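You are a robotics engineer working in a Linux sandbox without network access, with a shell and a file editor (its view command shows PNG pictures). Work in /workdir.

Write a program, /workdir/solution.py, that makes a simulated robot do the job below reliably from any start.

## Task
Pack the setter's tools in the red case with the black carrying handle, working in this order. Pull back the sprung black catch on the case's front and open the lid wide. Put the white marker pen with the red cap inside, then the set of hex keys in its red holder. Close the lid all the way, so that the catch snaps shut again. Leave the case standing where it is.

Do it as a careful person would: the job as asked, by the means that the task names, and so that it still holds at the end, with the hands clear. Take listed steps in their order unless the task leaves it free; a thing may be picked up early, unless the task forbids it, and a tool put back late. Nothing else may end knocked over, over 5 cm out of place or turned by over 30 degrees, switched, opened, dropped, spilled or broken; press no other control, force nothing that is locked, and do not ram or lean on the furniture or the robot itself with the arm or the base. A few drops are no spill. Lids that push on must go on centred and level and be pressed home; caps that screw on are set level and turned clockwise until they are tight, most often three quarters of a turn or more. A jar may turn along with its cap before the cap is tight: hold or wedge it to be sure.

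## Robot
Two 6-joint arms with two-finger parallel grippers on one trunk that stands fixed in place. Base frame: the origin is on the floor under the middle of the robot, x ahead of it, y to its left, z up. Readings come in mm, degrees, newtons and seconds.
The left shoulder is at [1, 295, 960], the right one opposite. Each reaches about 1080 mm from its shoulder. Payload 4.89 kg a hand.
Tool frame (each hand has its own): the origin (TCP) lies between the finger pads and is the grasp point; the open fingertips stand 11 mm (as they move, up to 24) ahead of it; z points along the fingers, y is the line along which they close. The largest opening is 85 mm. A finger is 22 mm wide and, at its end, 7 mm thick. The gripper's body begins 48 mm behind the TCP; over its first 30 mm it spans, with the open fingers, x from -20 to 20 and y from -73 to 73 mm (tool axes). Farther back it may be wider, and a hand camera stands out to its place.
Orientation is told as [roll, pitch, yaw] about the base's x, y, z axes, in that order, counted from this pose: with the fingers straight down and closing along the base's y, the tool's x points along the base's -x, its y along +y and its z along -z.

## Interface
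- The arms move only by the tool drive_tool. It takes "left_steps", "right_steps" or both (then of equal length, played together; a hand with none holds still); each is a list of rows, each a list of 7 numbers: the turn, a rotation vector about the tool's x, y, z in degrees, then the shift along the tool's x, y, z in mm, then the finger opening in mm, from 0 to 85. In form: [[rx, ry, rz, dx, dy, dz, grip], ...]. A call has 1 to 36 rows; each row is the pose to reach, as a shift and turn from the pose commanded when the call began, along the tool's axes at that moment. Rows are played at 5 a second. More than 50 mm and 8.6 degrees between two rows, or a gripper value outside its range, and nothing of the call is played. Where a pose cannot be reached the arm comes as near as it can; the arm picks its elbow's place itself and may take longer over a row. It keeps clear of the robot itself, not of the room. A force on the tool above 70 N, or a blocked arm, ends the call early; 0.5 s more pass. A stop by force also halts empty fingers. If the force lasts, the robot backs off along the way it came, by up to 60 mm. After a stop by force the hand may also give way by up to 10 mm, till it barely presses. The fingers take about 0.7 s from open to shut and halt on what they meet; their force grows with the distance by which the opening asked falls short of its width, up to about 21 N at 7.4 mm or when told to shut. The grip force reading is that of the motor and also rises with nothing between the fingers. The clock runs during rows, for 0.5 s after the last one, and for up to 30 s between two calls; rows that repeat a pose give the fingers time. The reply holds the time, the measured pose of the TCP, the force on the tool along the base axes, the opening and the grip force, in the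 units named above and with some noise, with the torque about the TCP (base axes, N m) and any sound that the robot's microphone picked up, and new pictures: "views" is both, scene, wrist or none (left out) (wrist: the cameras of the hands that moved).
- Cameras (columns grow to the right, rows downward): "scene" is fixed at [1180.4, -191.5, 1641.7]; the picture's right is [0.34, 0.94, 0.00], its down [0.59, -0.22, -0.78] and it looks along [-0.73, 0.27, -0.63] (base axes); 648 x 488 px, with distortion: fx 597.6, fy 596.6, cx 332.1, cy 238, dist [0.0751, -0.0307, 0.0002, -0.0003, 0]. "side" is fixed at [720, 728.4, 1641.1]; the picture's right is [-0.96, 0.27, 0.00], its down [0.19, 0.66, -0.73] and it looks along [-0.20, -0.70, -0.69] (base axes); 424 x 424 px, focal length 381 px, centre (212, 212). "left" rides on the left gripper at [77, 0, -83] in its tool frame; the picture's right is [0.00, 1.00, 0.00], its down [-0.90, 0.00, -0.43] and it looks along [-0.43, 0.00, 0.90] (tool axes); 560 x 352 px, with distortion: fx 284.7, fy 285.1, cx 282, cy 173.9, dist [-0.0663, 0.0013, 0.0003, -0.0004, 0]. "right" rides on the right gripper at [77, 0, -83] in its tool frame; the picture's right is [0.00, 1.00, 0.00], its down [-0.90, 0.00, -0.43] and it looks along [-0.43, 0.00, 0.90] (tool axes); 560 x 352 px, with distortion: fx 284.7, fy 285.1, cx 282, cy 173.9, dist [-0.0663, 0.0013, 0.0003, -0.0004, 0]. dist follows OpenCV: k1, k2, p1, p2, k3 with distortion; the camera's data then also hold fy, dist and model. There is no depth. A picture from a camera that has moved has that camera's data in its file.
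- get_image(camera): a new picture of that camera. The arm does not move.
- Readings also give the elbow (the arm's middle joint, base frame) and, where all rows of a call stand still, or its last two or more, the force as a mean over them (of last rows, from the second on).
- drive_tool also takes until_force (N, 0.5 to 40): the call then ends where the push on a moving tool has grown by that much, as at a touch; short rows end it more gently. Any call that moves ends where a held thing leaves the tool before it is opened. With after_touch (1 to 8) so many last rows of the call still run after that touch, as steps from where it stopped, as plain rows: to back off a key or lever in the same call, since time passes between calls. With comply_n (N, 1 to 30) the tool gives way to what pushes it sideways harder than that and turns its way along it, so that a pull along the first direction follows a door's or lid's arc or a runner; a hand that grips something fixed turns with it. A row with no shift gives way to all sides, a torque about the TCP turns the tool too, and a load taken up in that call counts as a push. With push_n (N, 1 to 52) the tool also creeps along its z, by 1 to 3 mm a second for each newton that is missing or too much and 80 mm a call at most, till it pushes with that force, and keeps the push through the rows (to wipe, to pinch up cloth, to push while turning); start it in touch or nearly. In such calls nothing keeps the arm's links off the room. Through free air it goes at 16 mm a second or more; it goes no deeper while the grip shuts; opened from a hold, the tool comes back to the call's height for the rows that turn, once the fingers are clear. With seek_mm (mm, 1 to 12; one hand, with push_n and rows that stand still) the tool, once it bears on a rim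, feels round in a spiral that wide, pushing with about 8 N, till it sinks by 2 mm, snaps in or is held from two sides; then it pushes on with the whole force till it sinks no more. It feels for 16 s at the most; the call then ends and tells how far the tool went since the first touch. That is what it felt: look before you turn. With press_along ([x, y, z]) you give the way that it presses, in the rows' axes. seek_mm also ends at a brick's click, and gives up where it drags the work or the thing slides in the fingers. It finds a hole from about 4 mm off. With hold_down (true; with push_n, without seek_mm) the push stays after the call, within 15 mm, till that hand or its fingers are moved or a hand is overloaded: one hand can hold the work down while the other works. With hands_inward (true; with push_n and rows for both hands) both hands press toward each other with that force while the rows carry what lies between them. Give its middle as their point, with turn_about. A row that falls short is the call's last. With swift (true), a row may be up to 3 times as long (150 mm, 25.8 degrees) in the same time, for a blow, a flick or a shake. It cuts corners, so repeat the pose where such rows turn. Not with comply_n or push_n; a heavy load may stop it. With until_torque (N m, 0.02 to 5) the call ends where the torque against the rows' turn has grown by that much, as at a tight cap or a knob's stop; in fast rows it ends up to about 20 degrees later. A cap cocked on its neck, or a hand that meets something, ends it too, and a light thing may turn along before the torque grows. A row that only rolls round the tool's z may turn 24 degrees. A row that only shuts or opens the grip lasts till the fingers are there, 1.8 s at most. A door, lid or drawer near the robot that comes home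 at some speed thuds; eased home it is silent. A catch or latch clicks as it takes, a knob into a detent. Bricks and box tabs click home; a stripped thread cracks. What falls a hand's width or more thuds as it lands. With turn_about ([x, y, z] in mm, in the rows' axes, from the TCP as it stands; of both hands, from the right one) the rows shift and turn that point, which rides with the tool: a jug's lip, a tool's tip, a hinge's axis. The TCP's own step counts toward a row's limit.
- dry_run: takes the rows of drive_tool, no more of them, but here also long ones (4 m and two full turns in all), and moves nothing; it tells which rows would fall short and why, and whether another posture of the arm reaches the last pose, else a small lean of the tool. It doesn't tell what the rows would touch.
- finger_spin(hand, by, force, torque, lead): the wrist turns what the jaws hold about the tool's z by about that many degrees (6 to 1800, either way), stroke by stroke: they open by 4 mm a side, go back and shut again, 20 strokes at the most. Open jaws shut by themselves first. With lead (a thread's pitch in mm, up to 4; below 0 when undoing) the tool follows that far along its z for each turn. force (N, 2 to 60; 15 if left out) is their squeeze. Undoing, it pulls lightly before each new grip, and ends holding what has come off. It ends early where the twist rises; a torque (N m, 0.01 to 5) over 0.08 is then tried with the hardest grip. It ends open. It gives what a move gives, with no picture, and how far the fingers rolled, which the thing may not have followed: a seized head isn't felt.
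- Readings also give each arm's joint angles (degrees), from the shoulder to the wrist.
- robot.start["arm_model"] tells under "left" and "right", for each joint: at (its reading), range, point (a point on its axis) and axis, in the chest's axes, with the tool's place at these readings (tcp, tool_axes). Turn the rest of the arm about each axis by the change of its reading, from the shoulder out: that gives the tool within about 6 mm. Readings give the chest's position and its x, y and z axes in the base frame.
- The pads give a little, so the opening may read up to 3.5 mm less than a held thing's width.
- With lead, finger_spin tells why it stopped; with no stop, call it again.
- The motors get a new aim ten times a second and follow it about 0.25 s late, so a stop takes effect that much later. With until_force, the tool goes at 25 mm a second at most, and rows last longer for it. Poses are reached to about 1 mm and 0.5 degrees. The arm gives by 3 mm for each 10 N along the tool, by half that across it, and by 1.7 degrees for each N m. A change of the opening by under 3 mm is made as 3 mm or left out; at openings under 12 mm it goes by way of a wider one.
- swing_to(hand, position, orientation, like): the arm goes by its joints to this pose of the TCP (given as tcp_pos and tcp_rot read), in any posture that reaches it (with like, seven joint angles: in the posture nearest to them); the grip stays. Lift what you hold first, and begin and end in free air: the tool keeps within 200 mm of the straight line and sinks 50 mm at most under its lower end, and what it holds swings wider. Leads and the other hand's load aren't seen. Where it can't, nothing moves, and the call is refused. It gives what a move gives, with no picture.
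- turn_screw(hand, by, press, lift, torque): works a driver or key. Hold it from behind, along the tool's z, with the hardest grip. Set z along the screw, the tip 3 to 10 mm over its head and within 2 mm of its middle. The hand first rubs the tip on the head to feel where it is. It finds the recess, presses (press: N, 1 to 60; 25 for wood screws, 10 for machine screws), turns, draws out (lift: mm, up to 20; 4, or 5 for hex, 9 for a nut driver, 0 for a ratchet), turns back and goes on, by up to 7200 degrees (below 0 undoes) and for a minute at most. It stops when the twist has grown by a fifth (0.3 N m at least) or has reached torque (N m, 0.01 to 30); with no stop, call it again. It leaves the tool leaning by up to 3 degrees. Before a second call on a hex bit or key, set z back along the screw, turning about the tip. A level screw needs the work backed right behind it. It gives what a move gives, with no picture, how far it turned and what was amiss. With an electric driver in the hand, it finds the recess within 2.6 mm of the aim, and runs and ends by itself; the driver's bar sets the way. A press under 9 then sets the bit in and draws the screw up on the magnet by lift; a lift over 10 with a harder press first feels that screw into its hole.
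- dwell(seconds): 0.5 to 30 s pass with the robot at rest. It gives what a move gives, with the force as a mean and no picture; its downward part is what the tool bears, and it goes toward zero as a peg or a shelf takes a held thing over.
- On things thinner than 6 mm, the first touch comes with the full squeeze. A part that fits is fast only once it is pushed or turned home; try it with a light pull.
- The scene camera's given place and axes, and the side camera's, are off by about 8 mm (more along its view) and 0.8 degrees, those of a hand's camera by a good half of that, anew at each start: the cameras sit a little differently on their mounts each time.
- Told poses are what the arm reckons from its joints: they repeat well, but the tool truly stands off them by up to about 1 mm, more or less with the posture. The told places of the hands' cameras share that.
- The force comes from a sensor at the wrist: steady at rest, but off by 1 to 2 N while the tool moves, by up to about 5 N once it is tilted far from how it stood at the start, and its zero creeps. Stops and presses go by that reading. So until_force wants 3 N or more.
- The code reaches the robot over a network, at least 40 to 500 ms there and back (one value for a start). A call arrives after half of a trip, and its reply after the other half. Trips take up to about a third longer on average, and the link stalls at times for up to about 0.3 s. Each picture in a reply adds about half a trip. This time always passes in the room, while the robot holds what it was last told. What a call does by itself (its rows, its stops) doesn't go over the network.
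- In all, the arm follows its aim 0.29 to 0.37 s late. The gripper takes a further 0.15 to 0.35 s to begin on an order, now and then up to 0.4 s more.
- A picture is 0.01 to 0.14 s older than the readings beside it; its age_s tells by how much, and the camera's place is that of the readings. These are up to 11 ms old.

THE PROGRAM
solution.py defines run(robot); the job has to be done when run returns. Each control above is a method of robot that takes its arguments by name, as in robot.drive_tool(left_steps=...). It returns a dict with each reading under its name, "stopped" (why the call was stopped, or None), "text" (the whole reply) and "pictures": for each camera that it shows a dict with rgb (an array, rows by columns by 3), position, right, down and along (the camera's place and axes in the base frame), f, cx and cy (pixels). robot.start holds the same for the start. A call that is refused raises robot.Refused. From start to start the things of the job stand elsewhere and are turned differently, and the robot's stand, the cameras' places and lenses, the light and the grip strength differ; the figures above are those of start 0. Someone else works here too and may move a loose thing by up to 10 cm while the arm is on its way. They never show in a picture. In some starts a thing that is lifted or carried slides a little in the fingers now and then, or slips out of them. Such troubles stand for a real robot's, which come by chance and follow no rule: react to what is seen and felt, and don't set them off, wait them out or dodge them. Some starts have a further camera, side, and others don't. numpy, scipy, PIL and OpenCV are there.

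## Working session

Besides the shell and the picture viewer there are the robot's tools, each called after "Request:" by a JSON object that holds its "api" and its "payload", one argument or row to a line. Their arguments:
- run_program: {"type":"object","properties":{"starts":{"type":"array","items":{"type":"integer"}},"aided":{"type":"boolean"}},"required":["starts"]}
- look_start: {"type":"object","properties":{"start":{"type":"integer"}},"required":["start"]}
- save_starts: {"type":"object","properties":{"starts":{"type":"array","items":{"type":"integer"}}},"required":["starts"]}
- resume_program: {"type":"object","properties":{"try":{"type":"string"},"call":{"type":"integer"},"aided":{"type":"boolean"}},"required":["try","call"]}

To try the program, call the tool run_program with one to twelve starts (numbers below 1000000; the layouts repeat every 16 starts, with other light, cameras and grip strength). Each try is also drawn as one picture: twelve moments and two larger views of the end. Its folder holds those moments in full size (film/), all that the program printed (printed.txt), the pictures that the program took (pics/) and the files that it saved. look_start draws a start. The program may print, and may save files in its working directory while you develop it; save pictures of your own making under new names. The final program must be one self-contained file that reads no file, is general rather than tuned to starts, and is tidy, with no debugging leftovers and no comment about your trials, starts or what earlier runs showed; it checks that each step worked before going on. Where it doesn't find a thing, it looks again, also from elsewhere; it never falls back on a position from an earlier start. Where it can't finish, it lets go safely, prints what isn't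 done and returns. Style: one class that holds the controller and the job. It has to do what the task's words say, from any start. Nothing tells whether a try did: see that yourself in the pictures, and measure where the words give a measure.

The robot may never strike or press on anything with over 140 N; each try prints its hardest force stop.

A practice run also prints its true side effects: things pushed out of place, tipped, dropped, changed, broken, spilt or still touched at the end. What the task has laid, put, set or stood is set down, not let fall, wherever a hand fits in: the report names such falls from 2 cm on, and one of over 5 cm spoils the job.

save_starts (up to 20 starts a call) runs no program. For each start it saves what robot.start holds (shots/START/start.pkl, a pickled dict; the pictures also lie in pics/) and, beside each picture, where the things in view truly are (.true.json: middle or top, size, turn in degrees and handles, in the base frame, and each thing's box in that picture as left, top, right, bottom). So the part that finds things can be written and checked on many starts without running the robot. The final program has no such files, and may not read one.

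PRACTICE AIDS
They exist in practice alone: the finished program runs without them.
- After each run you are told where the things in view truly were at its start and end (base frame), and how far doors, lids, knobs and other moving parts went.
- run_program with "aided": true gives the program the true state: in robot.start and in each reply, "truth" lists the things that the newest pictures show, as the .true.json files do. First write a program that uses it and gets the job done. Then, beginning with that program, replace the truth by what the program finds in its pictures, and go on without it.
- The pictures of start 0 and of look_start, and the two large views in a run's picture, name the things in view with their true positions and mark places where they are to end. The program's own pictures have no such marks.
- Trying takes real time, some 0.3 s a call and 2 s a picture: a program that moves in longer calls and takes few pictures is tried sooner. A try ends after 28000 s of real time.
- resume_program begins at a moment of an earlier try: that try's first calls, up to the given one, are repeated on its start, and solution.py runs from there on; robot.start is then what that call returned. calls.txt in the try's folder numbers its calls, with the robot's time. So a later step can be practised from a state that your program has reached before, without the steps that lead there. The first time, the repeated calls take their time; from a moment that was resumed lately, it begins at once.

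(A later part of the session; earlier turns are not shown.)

```bash
cd /workdir && ls dev && wc -l dev/main.py && sed -n 1,400p dev/main.py
```

```text
b2.py
base.py
bundle.py
c1.py
cams.pkl
core.py
dbg.py
drop.py
e1.py
e2.py
e3.py
e4.py
e5.py
e6.py
e7.py
geo.py
lv.py
main.py
main_v1.py
main_v2.py
mk.sh
mkd.sh
mont.py
ort.py
ov.py
t1.py
t2.py
t3.py
t4.py
1116 dev/main.py
"""Packs the marker pen and the hex key set into the red case and shuts it.

Lengths are in mm, angles in degrees, forces in N; poses are 4 x 4 matrices.
The case's frame lies in the middle of its underside, with x from the catch to
the hinge. A tool's frame lies in its middle, with x along it and z up.
"""
import itertools

import cv2
import numpy as np
from scipy.ndimage import map_coordinates
from scipy.spatial.transform import Rotation

SIDES = {"left": 1, "right": -1}
WIDE = 85.0
CAMERA = np.array([[0, -0.9028, -0.43, 77], [1, 0, 0, 0], [0, -0.43, 0.9028, -83], [0, 0, 0, 1]])

# Boxes are given by their lowest and highest corner.
BODY = (-69.6, -109.3, 0.5), (69.6, 109.3, 65.5)
LID = (-72.8, -111.8, 65.5), (71.3, 111.8, 85)
LID_FITTINGS = ((-90, -19, 41), (-70, 19, 79)), ((-7, -58, 84), (7, 58, 111))
CARTON = (-150, -150, -130), (150, 150, 0)
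WALL = 3.5
HINGE = (74, 0, 63)
LID_OPEN = 100.0

CATCH_PIVOT = (-76, 0, 74)
CATCH_LIP = (-84, 0, 45)
CATCH_WIDTH = 28.0
CATCH_FREE, CATCH_WIDE = 25.0, 36.0
CATCH_PITCH = -55.0
LIP_IN_HAND = (4.0, 0, 18.7)

# A look is a list of contrasts (colour, patches that have it, patches that lack it,
# the contrast to expect, whether it must be there). A patch is (x0, x1, y0, y1).
BARREL, CAP, PLUG = (-59, 18, -6, 6), (22, 67, -7, 7), (-67, -61, -6, 6)
MARKER = {
    "name": "marker pen", "side": "left", "length": 136, "shapes": [(16.5, 18)],
    "grips": (2, -6, -16, -28, 38, -42, 52, -54), "tips": 1.5,
    "looks": [[
        ("pale", [BARREL], [(-59, 18, 10, 16), (-59, 18, -16, -10)], 0.3, True),
        ("red", [CAP], [BARREL], 0.6, True),
        ("red", [PLUG], [BARREL], 0.3, True),
        ("pale", [(-59, -51, -6, 6), (10, 18, -6, 6)], [PLUG, (20, 28, -6, 6)], 0.6, False),
        ("red", [CAP], [(22, 67, 11, 17), (22, 67, -17, -11), (70, 78, -7, 7)], 1.0, False),
    ]],
}
KEY_BARS = (-45, 20, -11, 9)
HEX_KEYS = {
    "name": "hex key set", "side": "right", "length": 106, "shapes": [(36, 28), (28, 36)],
    "grips": (0, -8, 8, -18, 18, -30, 30, -42, 42), "tips": 4.0,
    "looks": [[
        ("red", [(-52, 52, 13, 18)], [KEY_BARS], 0.3, True),
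        ("red", [(-52, 52, -18, -13)], [KEY_BARS], 0.3, True),
        ("yellow", [(-46, 32, -12, -4)], [(-46, 22, -3, 7)], 0.12, True),
        ("yellow", [(24, 32, -12, -4), (-46, -38, -12, -4)], [(35, 43, -12, -4), (-58, -50, -12, -4)], 0.2, False),
        ("red", [(42, 52, 13, 18), (42, 52, -18, -13), (-52, -42, 13, 18), (-52, -42, -18, -13)],
         [(55, 65, -18, 18), (-65, -55, -18, 18)], 0.5, False),
    ], [
        ("red", [(-35, 30, -11, 11)], [(-50, 50, 21, 28)], 0.7, True),
        ("red", [(-35, 30, -11, 11)], [(-50, 50, -28, -21)], 0.7, True),
        ("red", [(40, 51, -16, 16)], [(56, 66, -16, 16)], 0.3, True),
        ("red", [(-51, -40, -16, 16)], [(-66, -56, -16, 16)], 0.3, True),
    ]],
}


# Geometry

def pose(shift=(0, 0, 0), roll=0.0, pitch=0.0, yaw=0.0):
    result = np.eye(4)
    result[:3, :3] = Rotation.from_euler("xyz", [roll, pitch, yaw], degrees=True).as_matrix()
    result[:3, 3] = shift
    return result


FINGERS_DOWN = pose(pitch=180)


def hand_pose(shift=(0, 0, 0), roll=0.0, pitch=0.0, yaw=0.0):
    """A pose of the TCP, with the angles counted as the robot tells them."""
    return pose(shift, roll, pitch, yaw) @ FINGERS_DOWN


def hand_angles(tcp):
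    return Rotation.from_matrix((tcp @ FINGERS_DOWN)[:3, :3]).as_euler("xyz", degrees=True)


def shifted(frame, x=0.0, y=0.0, z=0.0):
    """The frame moved along the base's axes."""
    result = frame.copy()
    result[:3, 3] += x, y, z
    return result


def backed(tcp, distance):
    return shifted(tcp, *(-distance * tcp[:3, 2]))


def turned(point, axis, angle):
    """The turn about an axis through a point."""
    result = np.eye(4)
    result[:3, :3] = cv2.Rodrigues(np.radians(angle) * np.asarray(axis, float))[0]
    result[:3, 3] = point - result[:3, :3] @ point
    return result


def apply(frame, points):
    return np.asarray(points, float) @ frame[:3, :3].T + frame[:3, 3]


def apart(a, b):
    """The distance and the angle between two poses."""
    angle = Rotation.from_matrix(a[:3, :3].T @ b[:3, :3]).magnitude()
    return np.linalg.norm(a[:3, 3] - b[:3, 3]), np.degrees(angle)


def steps_between(start, end, stride, ease=False):
    """Hand poses from start to end that are at most a stride and 8 degrees apart."""
    shift, angles = end[:3, 3] - start[:3, 3], hand_angles(start)
    turn = hand_angles(end) - angles
    count = max(1, int(np.ceil(max(np.linalg.norm(shift) / stride, np.abs(turn).sum() / 8))))
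    paces = [1 / 3, 2 / 3] + [1] * (count - 2) + [2 / 3, 1 / 3] if ease and count > 1 else [1] * count
    return [hand_pose(start[:3, 3] + part * shift, *(angles + part * turn))
            for part in np.cumsum(paces) / sum(paces)]


def corners(box, inset=0.0):
    return np.array(list(itertools.product(*zip(np.add(box[0], inset), np.subtract(box[1], inset)))))


def box_distance(frame, box, points):
    """How far points are outside a box; below zero inside it."""
    local = (points - frame[:3, 3]) @ frame[:3, :3]
    excess = np.maximum(np.subtract(box[0], local), local - box[1])
    return np.linalg.norm(np.maximum(excess, 0), axis=-1) + np.minimum(excess.max(-1), 0)


def climb(score, guess, steps, rounds):
    """Pattern search for the values with the best score; a step of 0 keeps its value."""
    best, values, steps = score(guess), np.array(guess, float), np.array(steps, float)
    for _ in range(rounds):
        for _ in range(15):
            before = best
            for move in np.concatenate([np.diag(steps), -np.diag(steps)]):
                trial = score(values + move) if move.any() else best
                if trial > best:
                    best, values = trial, values + move
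            if best == before:
                break
        steps /= 2
    return values, best


# Shapes: a part is the convex hull of some points, rounded by a radius.

def level_frame(place):
    return pose(place[:3], yaw=place[3])


def lid_turn(angle):
    return turned(HINGE, (0, 1, 0), angle)


def case_parts(state):
    """The body and the lid for a state (x, y, z, yaw, lid angle)."""
    frame = level_frame(state)
    return [(apply(frame, corners(BODY)), 0.0), (apply(frame @ lid_turn(state[4]), corners(LID, 4.7)), 4.7)]


def carton_parts(place):
    return [(apply(level_frame(place), corners(CARTON)), 0.0)]


def item_box(item, shape):
    half = np.array([item["length"], *item["shapes"][shape]]) / 2
    return -half, half


def tip_reach(opening):
    """How far the fingertips stand ahead of the TCP; their linkage swings them forward as they shut."""
    return np.sqrt(57.5 ** 2 - (opening / 2 - 5.6) ** 2) - 32.5


def pad_points(side, opening):
    tip = tip_reach(opening)
    profile = [(end * (5.9 + 5 * np.cos(arc)), tip - 5 + 5 * np.sin(arc))
               for end in (-1, 1) for arc in np.radians([0, 30, 60, 90])]
    profile += [(-10.9, tip - 37.5), (10.9, tip - 37.5)]
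    return np.array([(x, side * (opening / 2 + y), z) for x, z in profile for y in (0.35, 7.85)])


def lowest_tip(tcp, opening):
    return min(apply(tcp, pad_points(side, opening))[:, 2].min() for side in (-1, 1))


def finger_points(side, opening):
    """A pad with the links that carry it."""
    tip, face = tip_reach(opening), opening / 2
    links = [(9, face + 15, tip - 14), (16, face + 33, tip - 51), (-14, face - 6, tip - 60), (18, 75, -70)]
    return np.vstack([pad_points(side, opening), [(x, side * y, z) for x, y, z in links]])


def hand_balls(opening):
    """Balls (x, y, z, radius) that fill the gripper, its camera and the wrist."""
    tip, face = tip_reach(opening), opening / 2
    finger = [(7, face + 3.5, tip - 4, 4), (7, face + 7, tip - 20, 7), (5, face + 12, tip - 34, 10),
              (8, face + 21, tip - 51, 11), (8, 42 + face / 3, -52, 11), (8, 55, -74, 13)]
    trunk = [(0, 0, -72, 26), (0, 0, -110, 43), (0, 0, -150, 43), (0, 0, -195, 44), (0, 0, -245, 47),
             (82, 0, -100, 21), (55, 0, -115, 15), (-46, 0, -103, 28)]
    return np.array([(a * x, b * y, z, r) for x, y, z, r in finger for a in (-1, 1) for b in (-1, 1)] + trunk)


# Pictures: a view holds a camera's pose, its lens and a map for each colour.

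def make_view(picture, gains, frame=None):
    if frame is None:
        frame = np.eye(4)
        frame[:3] = np.transpose([picture[key] for key in ("right", "down", "along", "position")])
    rgb = cv2.GaussianBlur(np.float32(picture["rgb"] * gains), (0, 0), 0.8)
    r, g, b = cv2.split(rgb)
    total = r + g + b + 15
    redness = np.maximum(np.minimum(r - g, r - 2 * g + b), 0)
    red, near = np.minimum(redness / total / 0.3, 1), np.ones((7, 7))
    return {"pose": frame, "focal": np.array([picture["f"], picture.get("fy", picture["f"])]),
            "centre": np.array([picture["cx"], picture["cy"]]), "dist": picture.get("dist", np.zeros(5)),
            "free": np.ones(r.shape, bool), "red": red, "yellow": (np.minimum(r, g) - b) / total,
            "red edge": redness / np.maximum(cv2.dilate(redness, near), 20) * cv2.dilate(red, near),
            "brown": np.float32(((r - b) / total > 0.14) & (r - g > 0.5 * (g - b)) & (red < 0.4)),
            "pale": np.log(rgb.min(2) + 15), "dark": -np.log(rgb.max(2) + 15)}


def white_balance(rgb):
    """Gains that make the bulk of a picture of the room grey."""
    pixels = rgb.reshape(-1, 3) + 1.0
    pixels = pixels[pixels[:, 1] > np.median(pixels[:, 1])]
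    return np.median(pixels[:, 1:2] / pixels, axis=0)


def project(view, points, distort=True):
    """Pixels and depths of points."""
    local = (points - view["pose"][:3, 3]) @ view["pose"][:3, :3]
    depth = np.maximum(local[..., 2], 5.0)
    x, y = local[..., 0] / depth, local[..., 1] / depth
    if distort:
        k1, k2, p1, p2, k3 = view["dist"]
        r2 = np.minimum(x * x + y * y, 1.6)
        gain = 1 + r2 * (k1 + r2 * (k2 + r2 * k3))
        x, y = (x * gain + 2 * p1 * x * y + p2 * (r2 + 2 * x * x),
                y * gain + 2 * p2 * x * y + p1 * (r2 + 2 * y * y))
    return np.stack([x, y], -1) * view["focal"] + view["centre"], depth


def sample(image, pixels, mode="nearest"):
    return map_coordinates(image, [pixels[..., 1], pixels[..., 0]], order=1, mode=mode, output=np.float32)


def cover(view, parts, margin=0):
    """The pixels that the parts hide."""
    mask = np.zeros(view["free"].shape, np.uint8)
    for points, radius in parts:
        pixels, depth = project(view, points)
        hull = cv2.convexHull(np.int32(np.clip(pixels, -4000, 4000) * 8))
        cv2.fillConvexPoly(mask, hull, 1, shift=3)
        rim = round(2 * (margin + min(radius * view["focal"][0] / depth.mean(), 30)))
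        if rim:
            cv2.polylines(mask, [hull], True, 1, rim, shift=3)
    return mask.view(bool)


def fit_area(views, colour, shape, guesses, steps):
    """The values for which the shape best overlaps a colour in the views, and that overlap (0 to 1)."""
    wanted = [(view[colour] > 0.4) & view["free"] for view in views]

    def overlap(values):
        parts = shape(values)
        masks = [cover(view, parts) & view["free"] for view in views]
        return np.mean([np.count_nonzero(mask & want) / (np.count_nonzero(mask | want) + 1)
                        for mask, want in zip(masks, wanted)])

    return climb(overlap, max(guesses, key=overlap), steps, 4)


def outline(view, points):
    """Weights that blend a part's points into points on its silhouette, and into its tangents there."""
    pixels = project(view, points, distort=False)[0]
    ring = cv2.convexHull(np.float32(pixels), returnPoints=False)[:, 0]
    unit, blends = np.eye(len(points)), []
    for a, b in zip(ring, np.roll(ring, -1)):
        count = int(min(np.linalg.norm(pixels[b] - pixels[a]), 600) / 5)
        blends += [(unit[a] + part * (unit[b] - unit[a]), 0.002 * (unit[b] - unit[a]))
                   for part in np.linspace(0, 1, count + 2)[1:-1]]
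    return np.reshape(blends, (-1, 2, len(points)))


def outline_pixels(view, part, blends):
    """Pixels on a part's silhouette and the outward normals there."""
    points, radius = part
    pixels, depth = project(view, blends[:, 0] @ points)
    tangents = project(view, blends.sum(1) @ points)[0] - pixels
    normals = tangents[:, ::-1] * [1, -1] / (np.linalg.norm(tangents, axis=1, keepdims=True) + 1e-12)
    slant = np.hypot(1, ((pixels - view["centre"]) / view["focal"] * normals).sum(1))
    return pixels + normals * (radius * view["focal"][0] / depth * slant)[:, None], normals


def find_edges(image, pixels, normals, reach):
    """The steepest fall of the image along each normal, and whether it is distinct."""
    offsets = np.arange(-reach - 1.5, reach + 1.6, 0.5)
    lines = pixels[:, None] + offsets[:, None] * normals[:, None]
    profile = sum(sample(image, lines + aside * normals[:, None, ::-1] * [1, -1]) for aside in (-1.5, 0, 1.5)) / 3
    fall, offsets = profile[:, :-4] - profile[:, 4:], offsets[2:-2]
    peak = 1 + np.argmax((fall * np.exp(-(offsets / reach) ** 2 / 4.5))[:, 1:-1], axis=1)
    before, top, after = (fall[np.arange(len(peak)), peak + k] for k in (-1, 0, 1))
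    found = offsets[peak] + 0.25 * np.clip((before - after) / np.minimum(before - 2 * top + after, -1e-6), -2, 2)
    return pixels + normals * found[:, None], top > 0.2


def fit_edges(view, colour, shape, guess, spread, reaches):
    """Refines values so that the shape's silhouette lies on a colour's edges; also tells the share that does."""
    values, weight = np.array(guess, float), np.asarray(spread, float) ** -2.0
    for reach in reaches:
        parts, matches, visible = shape(values), [], 0
        for index, part in enumerate(parts):
            blends = outline(view, part[0])
            pixels, normals = outline_pixels(view, part, blends)
            free = view["free"] & ~cover(view, parts[:index] + parts[index + 1:], 6)
            seen = sample(np.pad(free[5:-5, 5:-5], 5).view(np.uint8), pixels, "constant") > 0.9
            edges, distinct = find_edges(view[colour], pixels, normals, reach)
            keep = seen & distinct
            matches.append((blends[keep], edges[keep], normals[keep]))
            visible += seen.sum()

        def misses(trial):
            return np.concatenate([((outline_pixels(view, part, blends)[0] - edges) * normals).sum(1)
                                   for part, (blends, edges, normals) in zip(shape(trial), matches)])

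        for _ in range(3):
            miss = misses(values)
            slopes = np.transpose([(misses(values + step) - miss) / 0.01 for step in 0.01 * np.eye(len(values))])
            trusted = slopes.T / (1 + (miss / (0.2 + 0.4 * reach)) ** 2) ** 2
            values -= np.linalg.solve(trusted @ slopes + np.diag(weight), trusted @ miss + weight * (values - guess))
    return values, np.count_nonzero(np.abs(misses(values)) < 1.5) / max(visible, 30)


def fit_fingers(view, opening):
    """The camera's shift that lays the pads' tips and inner edges on dark edges, and the lesser pad's agreement."""
    pads = []
    for side in (-1, 1):
        pad = pad_points(side, opening)
        blends = outline(view, pad)
        pixels, normals = outline_pixels(view, (pad, 0), blends)
        inner = (normals @ (-side, -0.7) > 0.3) & (pixels[:, 1] < len(view["dark"]) - 30)
        pads.append((blends[inner, 0] @ pad, normals[inner]))

    def falls(shifts, gap):
        for points, normals in pads:
            pixels = project(view, points - np.asarray(shifts)[..., None, :])[0]
            yield sample(view["dark"], pixels - gap * normals) - sample(view["dark"], pixels + gap * normals)

    shifts = np.mgrid[-15:15.1:1.2, -15:15.1:1.2, -18:18.1:2].reshape(3, -1).T
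    shift = shifts[np.argmax(sum(np.tanh(2 * fall).mean(-1) for fall in falls(shifts, 3)))]
    for _ in range(4):
        slopes, misses = [], []
        for points, normals in pads:
            pixels = project(view, points - shift)[0]
            edges, distinct = find_edges(view["dark"], pixels, normals, 4)
            misses.append(np.where(distinct, ((edges - pixels) * normals).sum(1), 99))
            slopes.append(((project(view, points - shift - np.eye(3)[:, None])[0] - pixels) * normals).sum(-1).T)
        trust = 1 / (1 + np.concatenate(misses) ** 2)
        shift = shift + np.linalg.lstsq(np.vstack(slopes) * trust[:, None], np.concatenate(misses) * trust)[0]
    return shift, min(np.mean(np.abs(miss) < 1.5) for miss in misses)


def contrast_probes(look):
    """For each contrast of a look: its colour, points (x, y), their weights and whether it must be there."""
    probes = []
    for colour, having, lacking, expected, needed in look:
        inside, outside = (np.vstack([np.mgrid[x0:x1 + 0.1:2, y0:y1 + 0.1:1].reshape(2, -1).T
                                      for x0, x1, y0, y1 in patches]) for patches in (having, lacking))
        weights = np.repeat([1 / len(inside), -1 / len(outside)], [len(inside), len(outside)]) / expected
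        probes.append((colour, np.vstack([inside, outside]), weights, needed))
    return probes


def match_look(view, probes, face):
    """How sharply a look lies on a face's frame, and how sure (0 to 1) it is there at all."""
    sharpness, sureness = 0.0, 1.0
    for colour, points, weights, needed in probes:
        contrast = weights @ sample(view[colour], project(view, points @ face[:3, :2].T + face[:3, 3])[0])
        sharpness += contrast
        sureness *= np.clip(contrast, 0, 1) if needed else 1
    return sharpness, sureness


def scan_look(view, probes, centre, radius, allowed):
    """The place (x, y, z, yaw) on a level plane round a centre where a look fits best, and its sureness."""
    cell, half = 2.5, 33
    span = np.arange(-radius - half * cell, radius + half * cell, cell)
    plane = np.stack(np.broadcast_arrays(span[None, :], span[:, None], 0.0), -1) + centre
    pixels = project(view, plane)[0]
```

```bash
cd /workdir && sed -n 400,760p dev/main.py
```

```text
    pixels = project(view, plane)[0]
    free = sample(view["free"].view(np.uint8), pixels, "constant")
    maps = {colour: sample(view[colour], pixels) * (1 if colour == "pale" else free) for colour, *_ in probes}
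    valid = allowed(plane) & (free > 0.5) & (np.abs(plane - centre).max(-1) <= radius)
    best = None, 0.0, 0.0
    for yaw in range(-180, 180, 8):
        sureness, sharpness = valid.astype(np.float32), 0.0
        for colour, points, weights, needed in probes:
            if needed:
                kernel = np.zeros((2 * half + 1, 2 * half + 1), np.float32)
                columns, rows = np.int32(np.round(points @ pose(yaw=yaw)[:2, :2].T / cell)).T + half
                np.add.at(kernel, (rows, columns), weights)
                contrast = cv2.filter2D(maps[colour], -1, kernel)
                sureness, sharpness = sureness * np.clip(contrast, 0, 1), sharpness + contrast
        rank = sureness * sharpness
        index = np.unravel_index(np.argmax(rank), rank.shape)
        if rank[index] > best[2]:
            best = np.append(plane[index], yaw), sureness[index], rank[index]
    return best[:2]


class Packer:
    """The controller of both arms and the job they do."""

    def __init__(self, robot):
        self.robot = robot
        self.readings = dict(robot.start)
        self.gains = {name: white_balance(picture["rgb"]) for name, picture in robot.start["pictures"].items()}
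        self.aim = {hand: self.tcp(hand) for hand in SIDES}
        self.opening = dict.fromkeys(SIDES, WIDE)
        self.mount = dict.fromkeys(SIDES, CAMERA)
        self.case = None      # x, y, z, yaw, lid angle
        self.carton = None    # x, y, z of its top, yaw
        self.held = None      # the tool in a hand
        self.packed = {}      # by name: a tool's frame in the case's frame and its box
        self.dropped = {}     # by name: where a tool left the fingers on the way
        self.misses = 0       # grasps that failed
        self.clicked = False

    # Moving

    def tcp(self, hand):
        return hand_pose(self.readings[hand + "_tcp_pos"], *self.readings[hand + "_tcp_rot"])

    def play(self, hand, poses, **options):
        """Drives through poses, one to a row, and returns the last reply."""
        for first in range(0, len(poses), 36):
            chunk, origin = poses[first:first + 36], np.linalg.inv(self.aim[hand])
            rows = [[*Rotation.from_matrix(step[:3, :3]).as_rotvec(degrees=True).tolist(), *step[:3, 3].tolist(),
                     float(self.opening[hand])] for step in origin @ np.array(chunk)]
            reply = self.robot.drive_tool(**{hand + "_steps": rows}, **options)
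            self.readings.update(reply)
            self.clicked |= "click" in reply["text"]
            self.aim[hand] = self.tcp(hand) if reply["stopped"] else chunk[-1]
            if reply["stopped"]:
                break
        return reply

    def follow(self, hand, poses):
        """Drives through poses that nothing should hinder."""
        stopped = self.play(hand, poses + poses[-1:])["stopped"]
        self.check_hold(hand)
        if stopped or apart(self.tcp(hand), poses[-1])[0] > 15:
            raise RuntimeError(f"the {hand} hand did not get through: {stopped or 'it fell short'}")

    def move(self, hand, *goals, stride=40):
        """Goes in straight lines through free air."""
        self.aim[hand] = self.tcp(hand)
        stride = min(stride, 28) if self.held else stride
        self.follow(hand, [step for start, end in zip((self.aim[hand],) + goals, goals)
                           for step in steps_between(start, end, stride, ease=True)])

    def feel(self, hand, goal, force=5):
        """Creeps to a pose, stopping at a touch, and tells how far it still was."""
        self.aim[hand] = self.tcp(hand)
        self.play(hand, steps_between(self.aim[hand], goal, 5) + [goal], until_force=force)
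        self.check_hold(hand)
        return apart(self.tcp(hand), goal)[0]

    def set_opening(self, hand, opening):
        """Opens or shuts the fingers where they are and tells the opening they came to."""
        self.opening[hand] = opening
        self.play(hand, [self.aim[hand]] * 3)
        return self.readings[hand + "_opening"]

    def check_hold(self, hand):
        held = self.held
        if held and held["hand"] == hand and (self.readings[hand + "_opening"] < held["width"] - 8
                                              or "left the tool" in (self.readings["stopped"] or "")):
            self.held = None
            self.dropped[held["item"]["name"]] = self.tcp(hand)[:3, 3]
            raise RuntimeError(f"the {held['item']['name']} slipped out of the fingers")

    def travel(self, hand, goal):
        """Goes to a pose by the lowest route that keeps clear of the case and the carton."""
        start, frame = self.tcp(hand), level_frame(self.case)
        low = min(start[2, 3], goal[2, 3]) < self.case[2] + 60
        routes = [] if low and np.linalg.norm(start[:2, 3] - goal[:2, 3]) > 60 else [[goal]]
        for height in self.case[2] + np.array([130, 190, 260]):
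            up, over = (self.within_reach(hand, shifted(end, z=max(height - end[2, 3], 0))) for end in (start, goal))
            routes.append([up, over, goal])
            for ahead in (110, 190):
                via = hand_pose(apply(frame, (-ahead, SIDES[hand] * 130, height - self.case[2])),
                                yaw=(hand_angles(start)[2] + hand_angles(goal)[2]) / 2)
                routes.append([up, self.within_reach(hand, via), over, goal])
        ends = min(self.clearance(hand, start), self.clearance(hand, goal)) - 2
        rooms = []
        for route in routes:
            rooms.append(min(self.clearance(hand, step)
                             for a, b in zip([start] + route, route) for step in steps_between(a, b, 25)))
            if rooms[-1] >= min(20, ends):
                break
        if max(rooms) < min(6, ends):
            raise RuntimeError(f"no clear way for the {hand} hand")
        route = routes[np.argmax(rooms)]
        self.move(hand, *(b for a, b in zip([start] + route, route[:-1]) if max(apart(a, b)) > 0.1), goal)

    def park(self, hand):
        """Takes a hand to its own side of the bench, from where its camera overlooks that side."""
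        self.travel(hand, self.lookout(hand))

    def lookout(self, hand, ahead=-100, aside=350):
        x, y, z = self.case[:3]
        return self.within_reach(hand, hand_pose((x + ahead, y / 2 + SIDES[hand] * aside, z + 250)))

    # Reach and clearance

    def posture(self, hand, goal):
        """Joint angles and joint places that put the TCP at a pose, or None if that is out of easy reach."""
        model = self.robot.start["arm_model"][hand]
        chest, home = np.eye(4), np.eye(4)
        chest[:3] = np.transpose([*self.readings["chest axes"], self.readings["chest position"]])
        home[:3] = np.transpose([*model["tool_axes"], model["tcp"]])
        change = np.zeros(len(model["at"]))
        for _ in range(40):
            link, places, axes = chest, [], []
            for point, axis, angle in zip(model["point"], model["axis"], change):
                places.append(apply(link, point))
                axes.append(link[:3, :3] @ axis)
                link = link @ turned(point, axis, angle)
            tcp = link @ home
            error = np.append((goal[:3, 3] - tcp[:3, 3]) / 300, cv2.Rodrigues(goal[:3, :3] @ tcp[:3, :3].T)[0])
            if np.linalg.norm(error) < 0.003:
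                angles, limits = model["at"] + change, np.array(model["range"])
                angles[-1] = (angles[-1] + 180) % 360 - 180
                inside = np.minimum(angles - limits[:, 0], limits[:, 1] - angles) >= 12
                return (angles, np.array(places)) if (inside | (limits[:, 0] == limits[:, 1])).all() else None
            slopes = np.vstack([np.cross(axes, tcp[:3, 3] - places).T / 300, np.transpose(axes)])
            step = np.degrees(slopes.T @ np.linalg.solve(slopes @ slopes.T + 0.002 * np.eye(6), error))
            change += step / max(1, np.abs(step).max() / 20)
        return None

    def within_reach(self, hand, goal):
        """The pose, leaned about the TCP toward the shoulder as little as makes it reachable."""
        outward = goal[:2, 3] - self.robot.start["arm_model"][hand]["point"][0][:2]
        axis = np.array([outward[1], -outward[0], 0]) / np.linalg.norm(outward)
        for lean in range(0, 46, 3):
            leaned = turned(goal[:3, 3], axis, lean) @ goal
            if self.posture(hand, leaned):
                return leaned
        return goal

    def obstacles(self):
        frame = level_frame(self.case)
        lid = frame @ lid_turn(self.case[4])
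        (x0, y0, z0), (x1, y1, z1) = BODY
        walls = [((x0, y0, z0), (x0 + WALL, y1, z1)), ((x1 - WALL, y0, z0), (x1, y1, z1)),
                 ((x0, y0, z0), (x1, y0 + WALL, z1)), ((x0, y1 - WALL, z0), (x1, y1, z1))]
        boxes = [(frame, wall) for wall in walls] + [(lid, box) for box in (LID, *LID_FITTINGS)]
        boxes += [(frame @ place, box) for place, box in self.packed.values()]
        if self.carton is not None:
            boxes.append((level_frame(self.carton), (CARTON[0], (*CARTON[1][:2], -15))))
        return boxes

    def hand_clearances(self, tcps, opening, carried=None):
        """For each pose, the gap between the obstacles and the hand with what it carries."""
        balls = hand_balls(opening)
        if carried:
            low, high = carried["box"]
            radius = min(high[1:])
            line = itertools.product(np.linspace(low[0] + radius - 3, high[0] - radius + 3, 9),
                                     (low[1] + radius, high[1] - radius), (0,))
            balls = np.vstack([balls, [(*centre, radius) for centre in apply(carried["seat"], list(line))]])
        tcps = np.asarray(tcps)
        centres = balls[:, :3] @ tcps[:, :3, :3].transpose(0, 2, 1) + tcps[:, None, :3, 3]
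        return np.min([(box_distance(*box, centres) - balls[:, 3]).min(1) for box in self.obstacles()], axis=0)

    def arm_clearance(self, hand, tcp):
        """The gap between the obstacles and the forearm and wrist; far below zero where a pose is out of reach."""
        posture = self.posture(hand, tcp)
        if posture is None:
            return -1000.0
        elbow, first, second = posture[1][3:6]
        points = np.vstack([np.linspace(elbow, first, 10), np.linspace(first, second, 4)])
        return min(box_distance(*box, points).min() for box in self.obstacles()) - 46

    def clearance(self, hand, tcp):
        carried = self.held if self.held and self.held["hand"] == hand else None
        opening = carried["width"] if carried else self.opening[hand]
        return min(self.hand_clearances([tcp], opening, carried)[0], self.arm_clearance(hand, tcp))

    # Seeing

    def picture(self, hand):
        """A picture from a hand that has come to rest."""
        return self.play(hand, [self.aim[hand]] * 2, views="wrist")["pictures"][hand]

    def look(self, hand):
        view = make_view(self.picture(hand), self.gains[hand], self.tcp(hand) @ self.mount[hand])
        self.check_hold(hand)
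        opening = self.readings[hand + "_opening"]
        view["free"] = ~cover(view, [(apply(self.tcp(hand), finger_points(side, opening)), 0) for side in (-1, 1)], 4)
        return view

    def room_views(self):
        """New views from the cameras that stand in the room."""
        return [make_view(self.robot.get_image(camera=name)["pictures"][name], self.gains[name])
                for name in self.gains if name not in SIDES]

    def calibrate(self, hand):
        """Finds how a hand's camera sits on its mount from the outline of the open fingers."""
        pictures = [self.robot.start["pictures"][hand]]
        for ahead, aside in (-190, 420), (-100, 350), (-150, 300), (-220, 350), (-100, 450):
            self.travel(hand, self.lookout(hand, ahead, aside))
            pictures.append(self.picture(hand))
            if len(pictures) < 3:
                continue
            # The fingers stay dark in the brightest of all pictures, while the background changes.
            brightest = np.max([picture["rgb"] for picture in pictures], axis=0)
            view = make_view({**pictures[0], "rgb": brightest}, self.gains[hand], CAMERA)
            shift, agreement = fit_fingers(view, self.readings[hand + "_opening"])
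            if agreement > 0.7:
                self.mount[hand] = shifted(CAMERA, *shift)
                return
        raise RuntimeError(f"the {hand} camera does not show the fingers")

    def spot_case(self, views):
        """Takes the largest red thing in the views for the case and finds roughly where it stands."""
        guesses = []
        for view in views:
            count, _, stats, centres = cv2.connectedComponentsWithStats(np.uint8(view["red"] > 0.4))
            if count > 1:
                blob = 1 + np.argmax(stats[1:, cv2.CC_STAT_AREA])
                ray = np.append((centres[blob] - view["centre"]) / view["focal"], 1)
                depth = view["focal"][0] * np.sqrt(4 * LID[1][0] * LID[1][1] / stats[blob, cv2.CC_STAT_AREA])
                for scale, yaw in itertools.product(np.arange(0.8, 1.3, 0.06), range(-75, 90, 25)):
                    x, y, z = apply(view["pose"], ray * depth * scale)
                    guesses.append((x, y, z - LID[1][2] / 2, yaw, 0))
        if not guesses:
            return False
        self.case, overlap = fit_area(views, "red", case_parts, guesses, (20, 20, 20, 12, 0))
        self.case[3] = (self.case[3] + 90) % 180 - 90
        return overlap > 0.25

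    def measure_case(self, view, lid_angles=None, search=True):
        """Updates the case's state from a hand's view, if the view bears it out."""
        view, state = dict(view), self.case
        if self.held:
            carried = apply(self.tcp(self.held["hand"]) @ self.held["seat"], corners(self.held["box"]))
            view["free"] = view["free"] & ~cover(view, [(carried, 4)])
        height_known = self.carton is not None
        if search:
            guesses = [(state[0] + x, state[1] + y, state[2], state[3] + yaw, lid)
                       for x, y, yaw in itertools.product((0, -60, 60), (0, -60, 60), (0, -20, 20))
                       for lid in lid_angles or state[4:]]
            state = fit_area([view], "red", case_parts, guesses, (12, 12, 0 if height_known else 12, 6, 0))[0]
        lid_free = lid_angles or 0 < state[4] < LID_OPEN
        spread = (10, 10, 0.001 if height_known else 10, 5 if search or state[4] == 0 else 0.001,
                  3 if lid_free else 0.001)
        state, agreement = fit_edges(view, "red edge", case_parts, state, spread, (14, 8, 5, 3, 3))
        if agreement > 0.55:
            self.case = state if lid_free else np.append(state[:4], self.case[4])
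        return agreement > 0.55

    def overview(self, hand, back=0, turn=0):
        """A pose from which a hand's camera has the whole case above the fingers."""
        goal = level_frame(self.case) @ hand_pose((-90 - back, 0, 250 + back), pitch=-15, yaw=turn)
        return self.within_reach(hand, goal)

    def survey_case(self, hand):
        """Looks at the case from above until it is measured from where it should be; returns that view."""
        for back, turn in (0, 0), (0, 0), (40, 25), (0, 0), (40, -25), (0, 0):
            self.travel(hand, self.overview(hand, back, turn))
            before, view = level_frame(self.case), self.look(hand)
            if self.measure_case(view, (0, LID_OPEN)):
                self.case[4] = LID_OPEN if self.case[4] > 90 else 0 if self.case[4] < 10 else self.case[4]
                distance, angle = apart(before, level_frame(self.case))
                if distance < 40 and angle < 15:
                    return view
        raise RuntimeError("the case cannot be made out")

    def measure_carton(self, views):
        """Finds the carton that the case stands on."""
        views = [{**view, "free": view["free"] & ~cover(view, case_parts(self.case), 3)} for view in views]
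        guesses = [(*self.case[:3] + (x, y, 0), yaw)
                   for x, y, yaw in itertools.product((-70, 0, 70), (-70, 0, 70), (-30, 0, 30))]
        self.carton = fit_area(views, "brown", carton_parts, guesses, (20, 20, 0, 10))[0]

    def look_inside(self, hand):
        """A view from straight above the open case."""
        self.opening[hand] = WIDE
        self.survey_case(hand)
        self.travel(hand, self.within_reach(hand, level_frame(self.case) @ hand_pose((10, 0, 190))))
        return self.look(hand)

    def support(self, level, view):
        """For a level that a tool may lie on: its height, the pixels that show it and a test for points on it."""
        frame, carton = level_frame(self.case), level_frame(self.carton)
        body, lid = case_parts(self.case)

        def off(place, box, points):
            return box_distance(place, ((*box[0][:2], -1000), (*box[1][:2], 1000)), points)

        if level == "case":
            mouth = cover(view, [(apply(frame, corners(BODY)[1::2]), 0)])
            return self.case[2] + WALL, mouth, lambda points: off(frame, BODY, points) < -8
        if level == "carton":
            return (self.case[2], ~cover(view, [body, lid], 2),
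                    lambda points: (off(carton, CARTON, points) < 0) & (off(frame, BODY, points) > 0))
        return (self.case[2] + CARTON[0][2], ~cover(view, [body, lid, *carton_parts(self.carton)], 2),
                lambda points: off(carton, CARTON, points) > 0)

    def find_item(self, view, item, levels, centre, radius):
        """The likeliest sighting of a tool within a radius, or None."""
        sightings = []
        for level, shape in itertools.product(levels, range(len(item["shapes"]))):
            if shape and (item["name"] not in self.dropped or level == "case"):
                continue
            floor, shown, allowed = self.support(level, view)
            box, probes = item_box(item, shape), contrast_probes(item["looks"][shape])
            masked = {**view, "free": view["free"] & shown}
            face = floor + 2 * box[1][2] - 4
            place, sureness = scan_look(masked, probes, np.append(centre[:2], face), radius, allowed)
            if sureness > 0.3:
                place = climb(lambda trial: match_look(view, probes, level_frame(trial))[0], place, (2, 2, 0, 3), 3)[0]
                sharpness, sureness = match_look(view, probes, level_frame(place))
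                place[2] = floor + box[1][2]
                sightings.append({"frame": level_frame(place), "box": box, "probes": probes, "level": level,
                                  "floor": floor, "sureness": sureness, "rank": sureness * sharpness})
        return max((seen for seen in sightings if seen["sureness"] > 0.5), key=lambda seen: seen["rank"], default=None)

    def search_item(self, item):
        """Looks for a tool from more and more places."""
        own = item["side"]
        other, = set(SIDES) - {own}
        places = [(own, (-100, 350)), (own, None), (own, (40, 270)), (own, (-230, 270)), (own, (-40, 560)),
                  (other, (-100, 350)), (other, (-230, 270)), (other, (40, 270))]
        if np.linalg.norm(self.dropped.get(item["name"], np.full(2, np.inf))[:2] - self.case[:2]) < 170:
            places.insert(0, places.pop(1))
        for hand, place in places:
            self.park(*set(SIDES) - {hand})
            if place:
                self.travel(hand, self.lookout(hand, *place))
                view, levels = self.look(hand), ("bench", "carton")
            else:
                view, levels = self.look_inside(hand), ("bench", "carton", "case")
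            seen = self.find_item(view, item, levels, self.tcp(hand)[:3, 3] + (60, 0, 0), 330)
            if seen:
                return seen
        for view in self.room_views():
            seen = self.find_item(view, item, ("bench", "carton"), self.case, 700)
```

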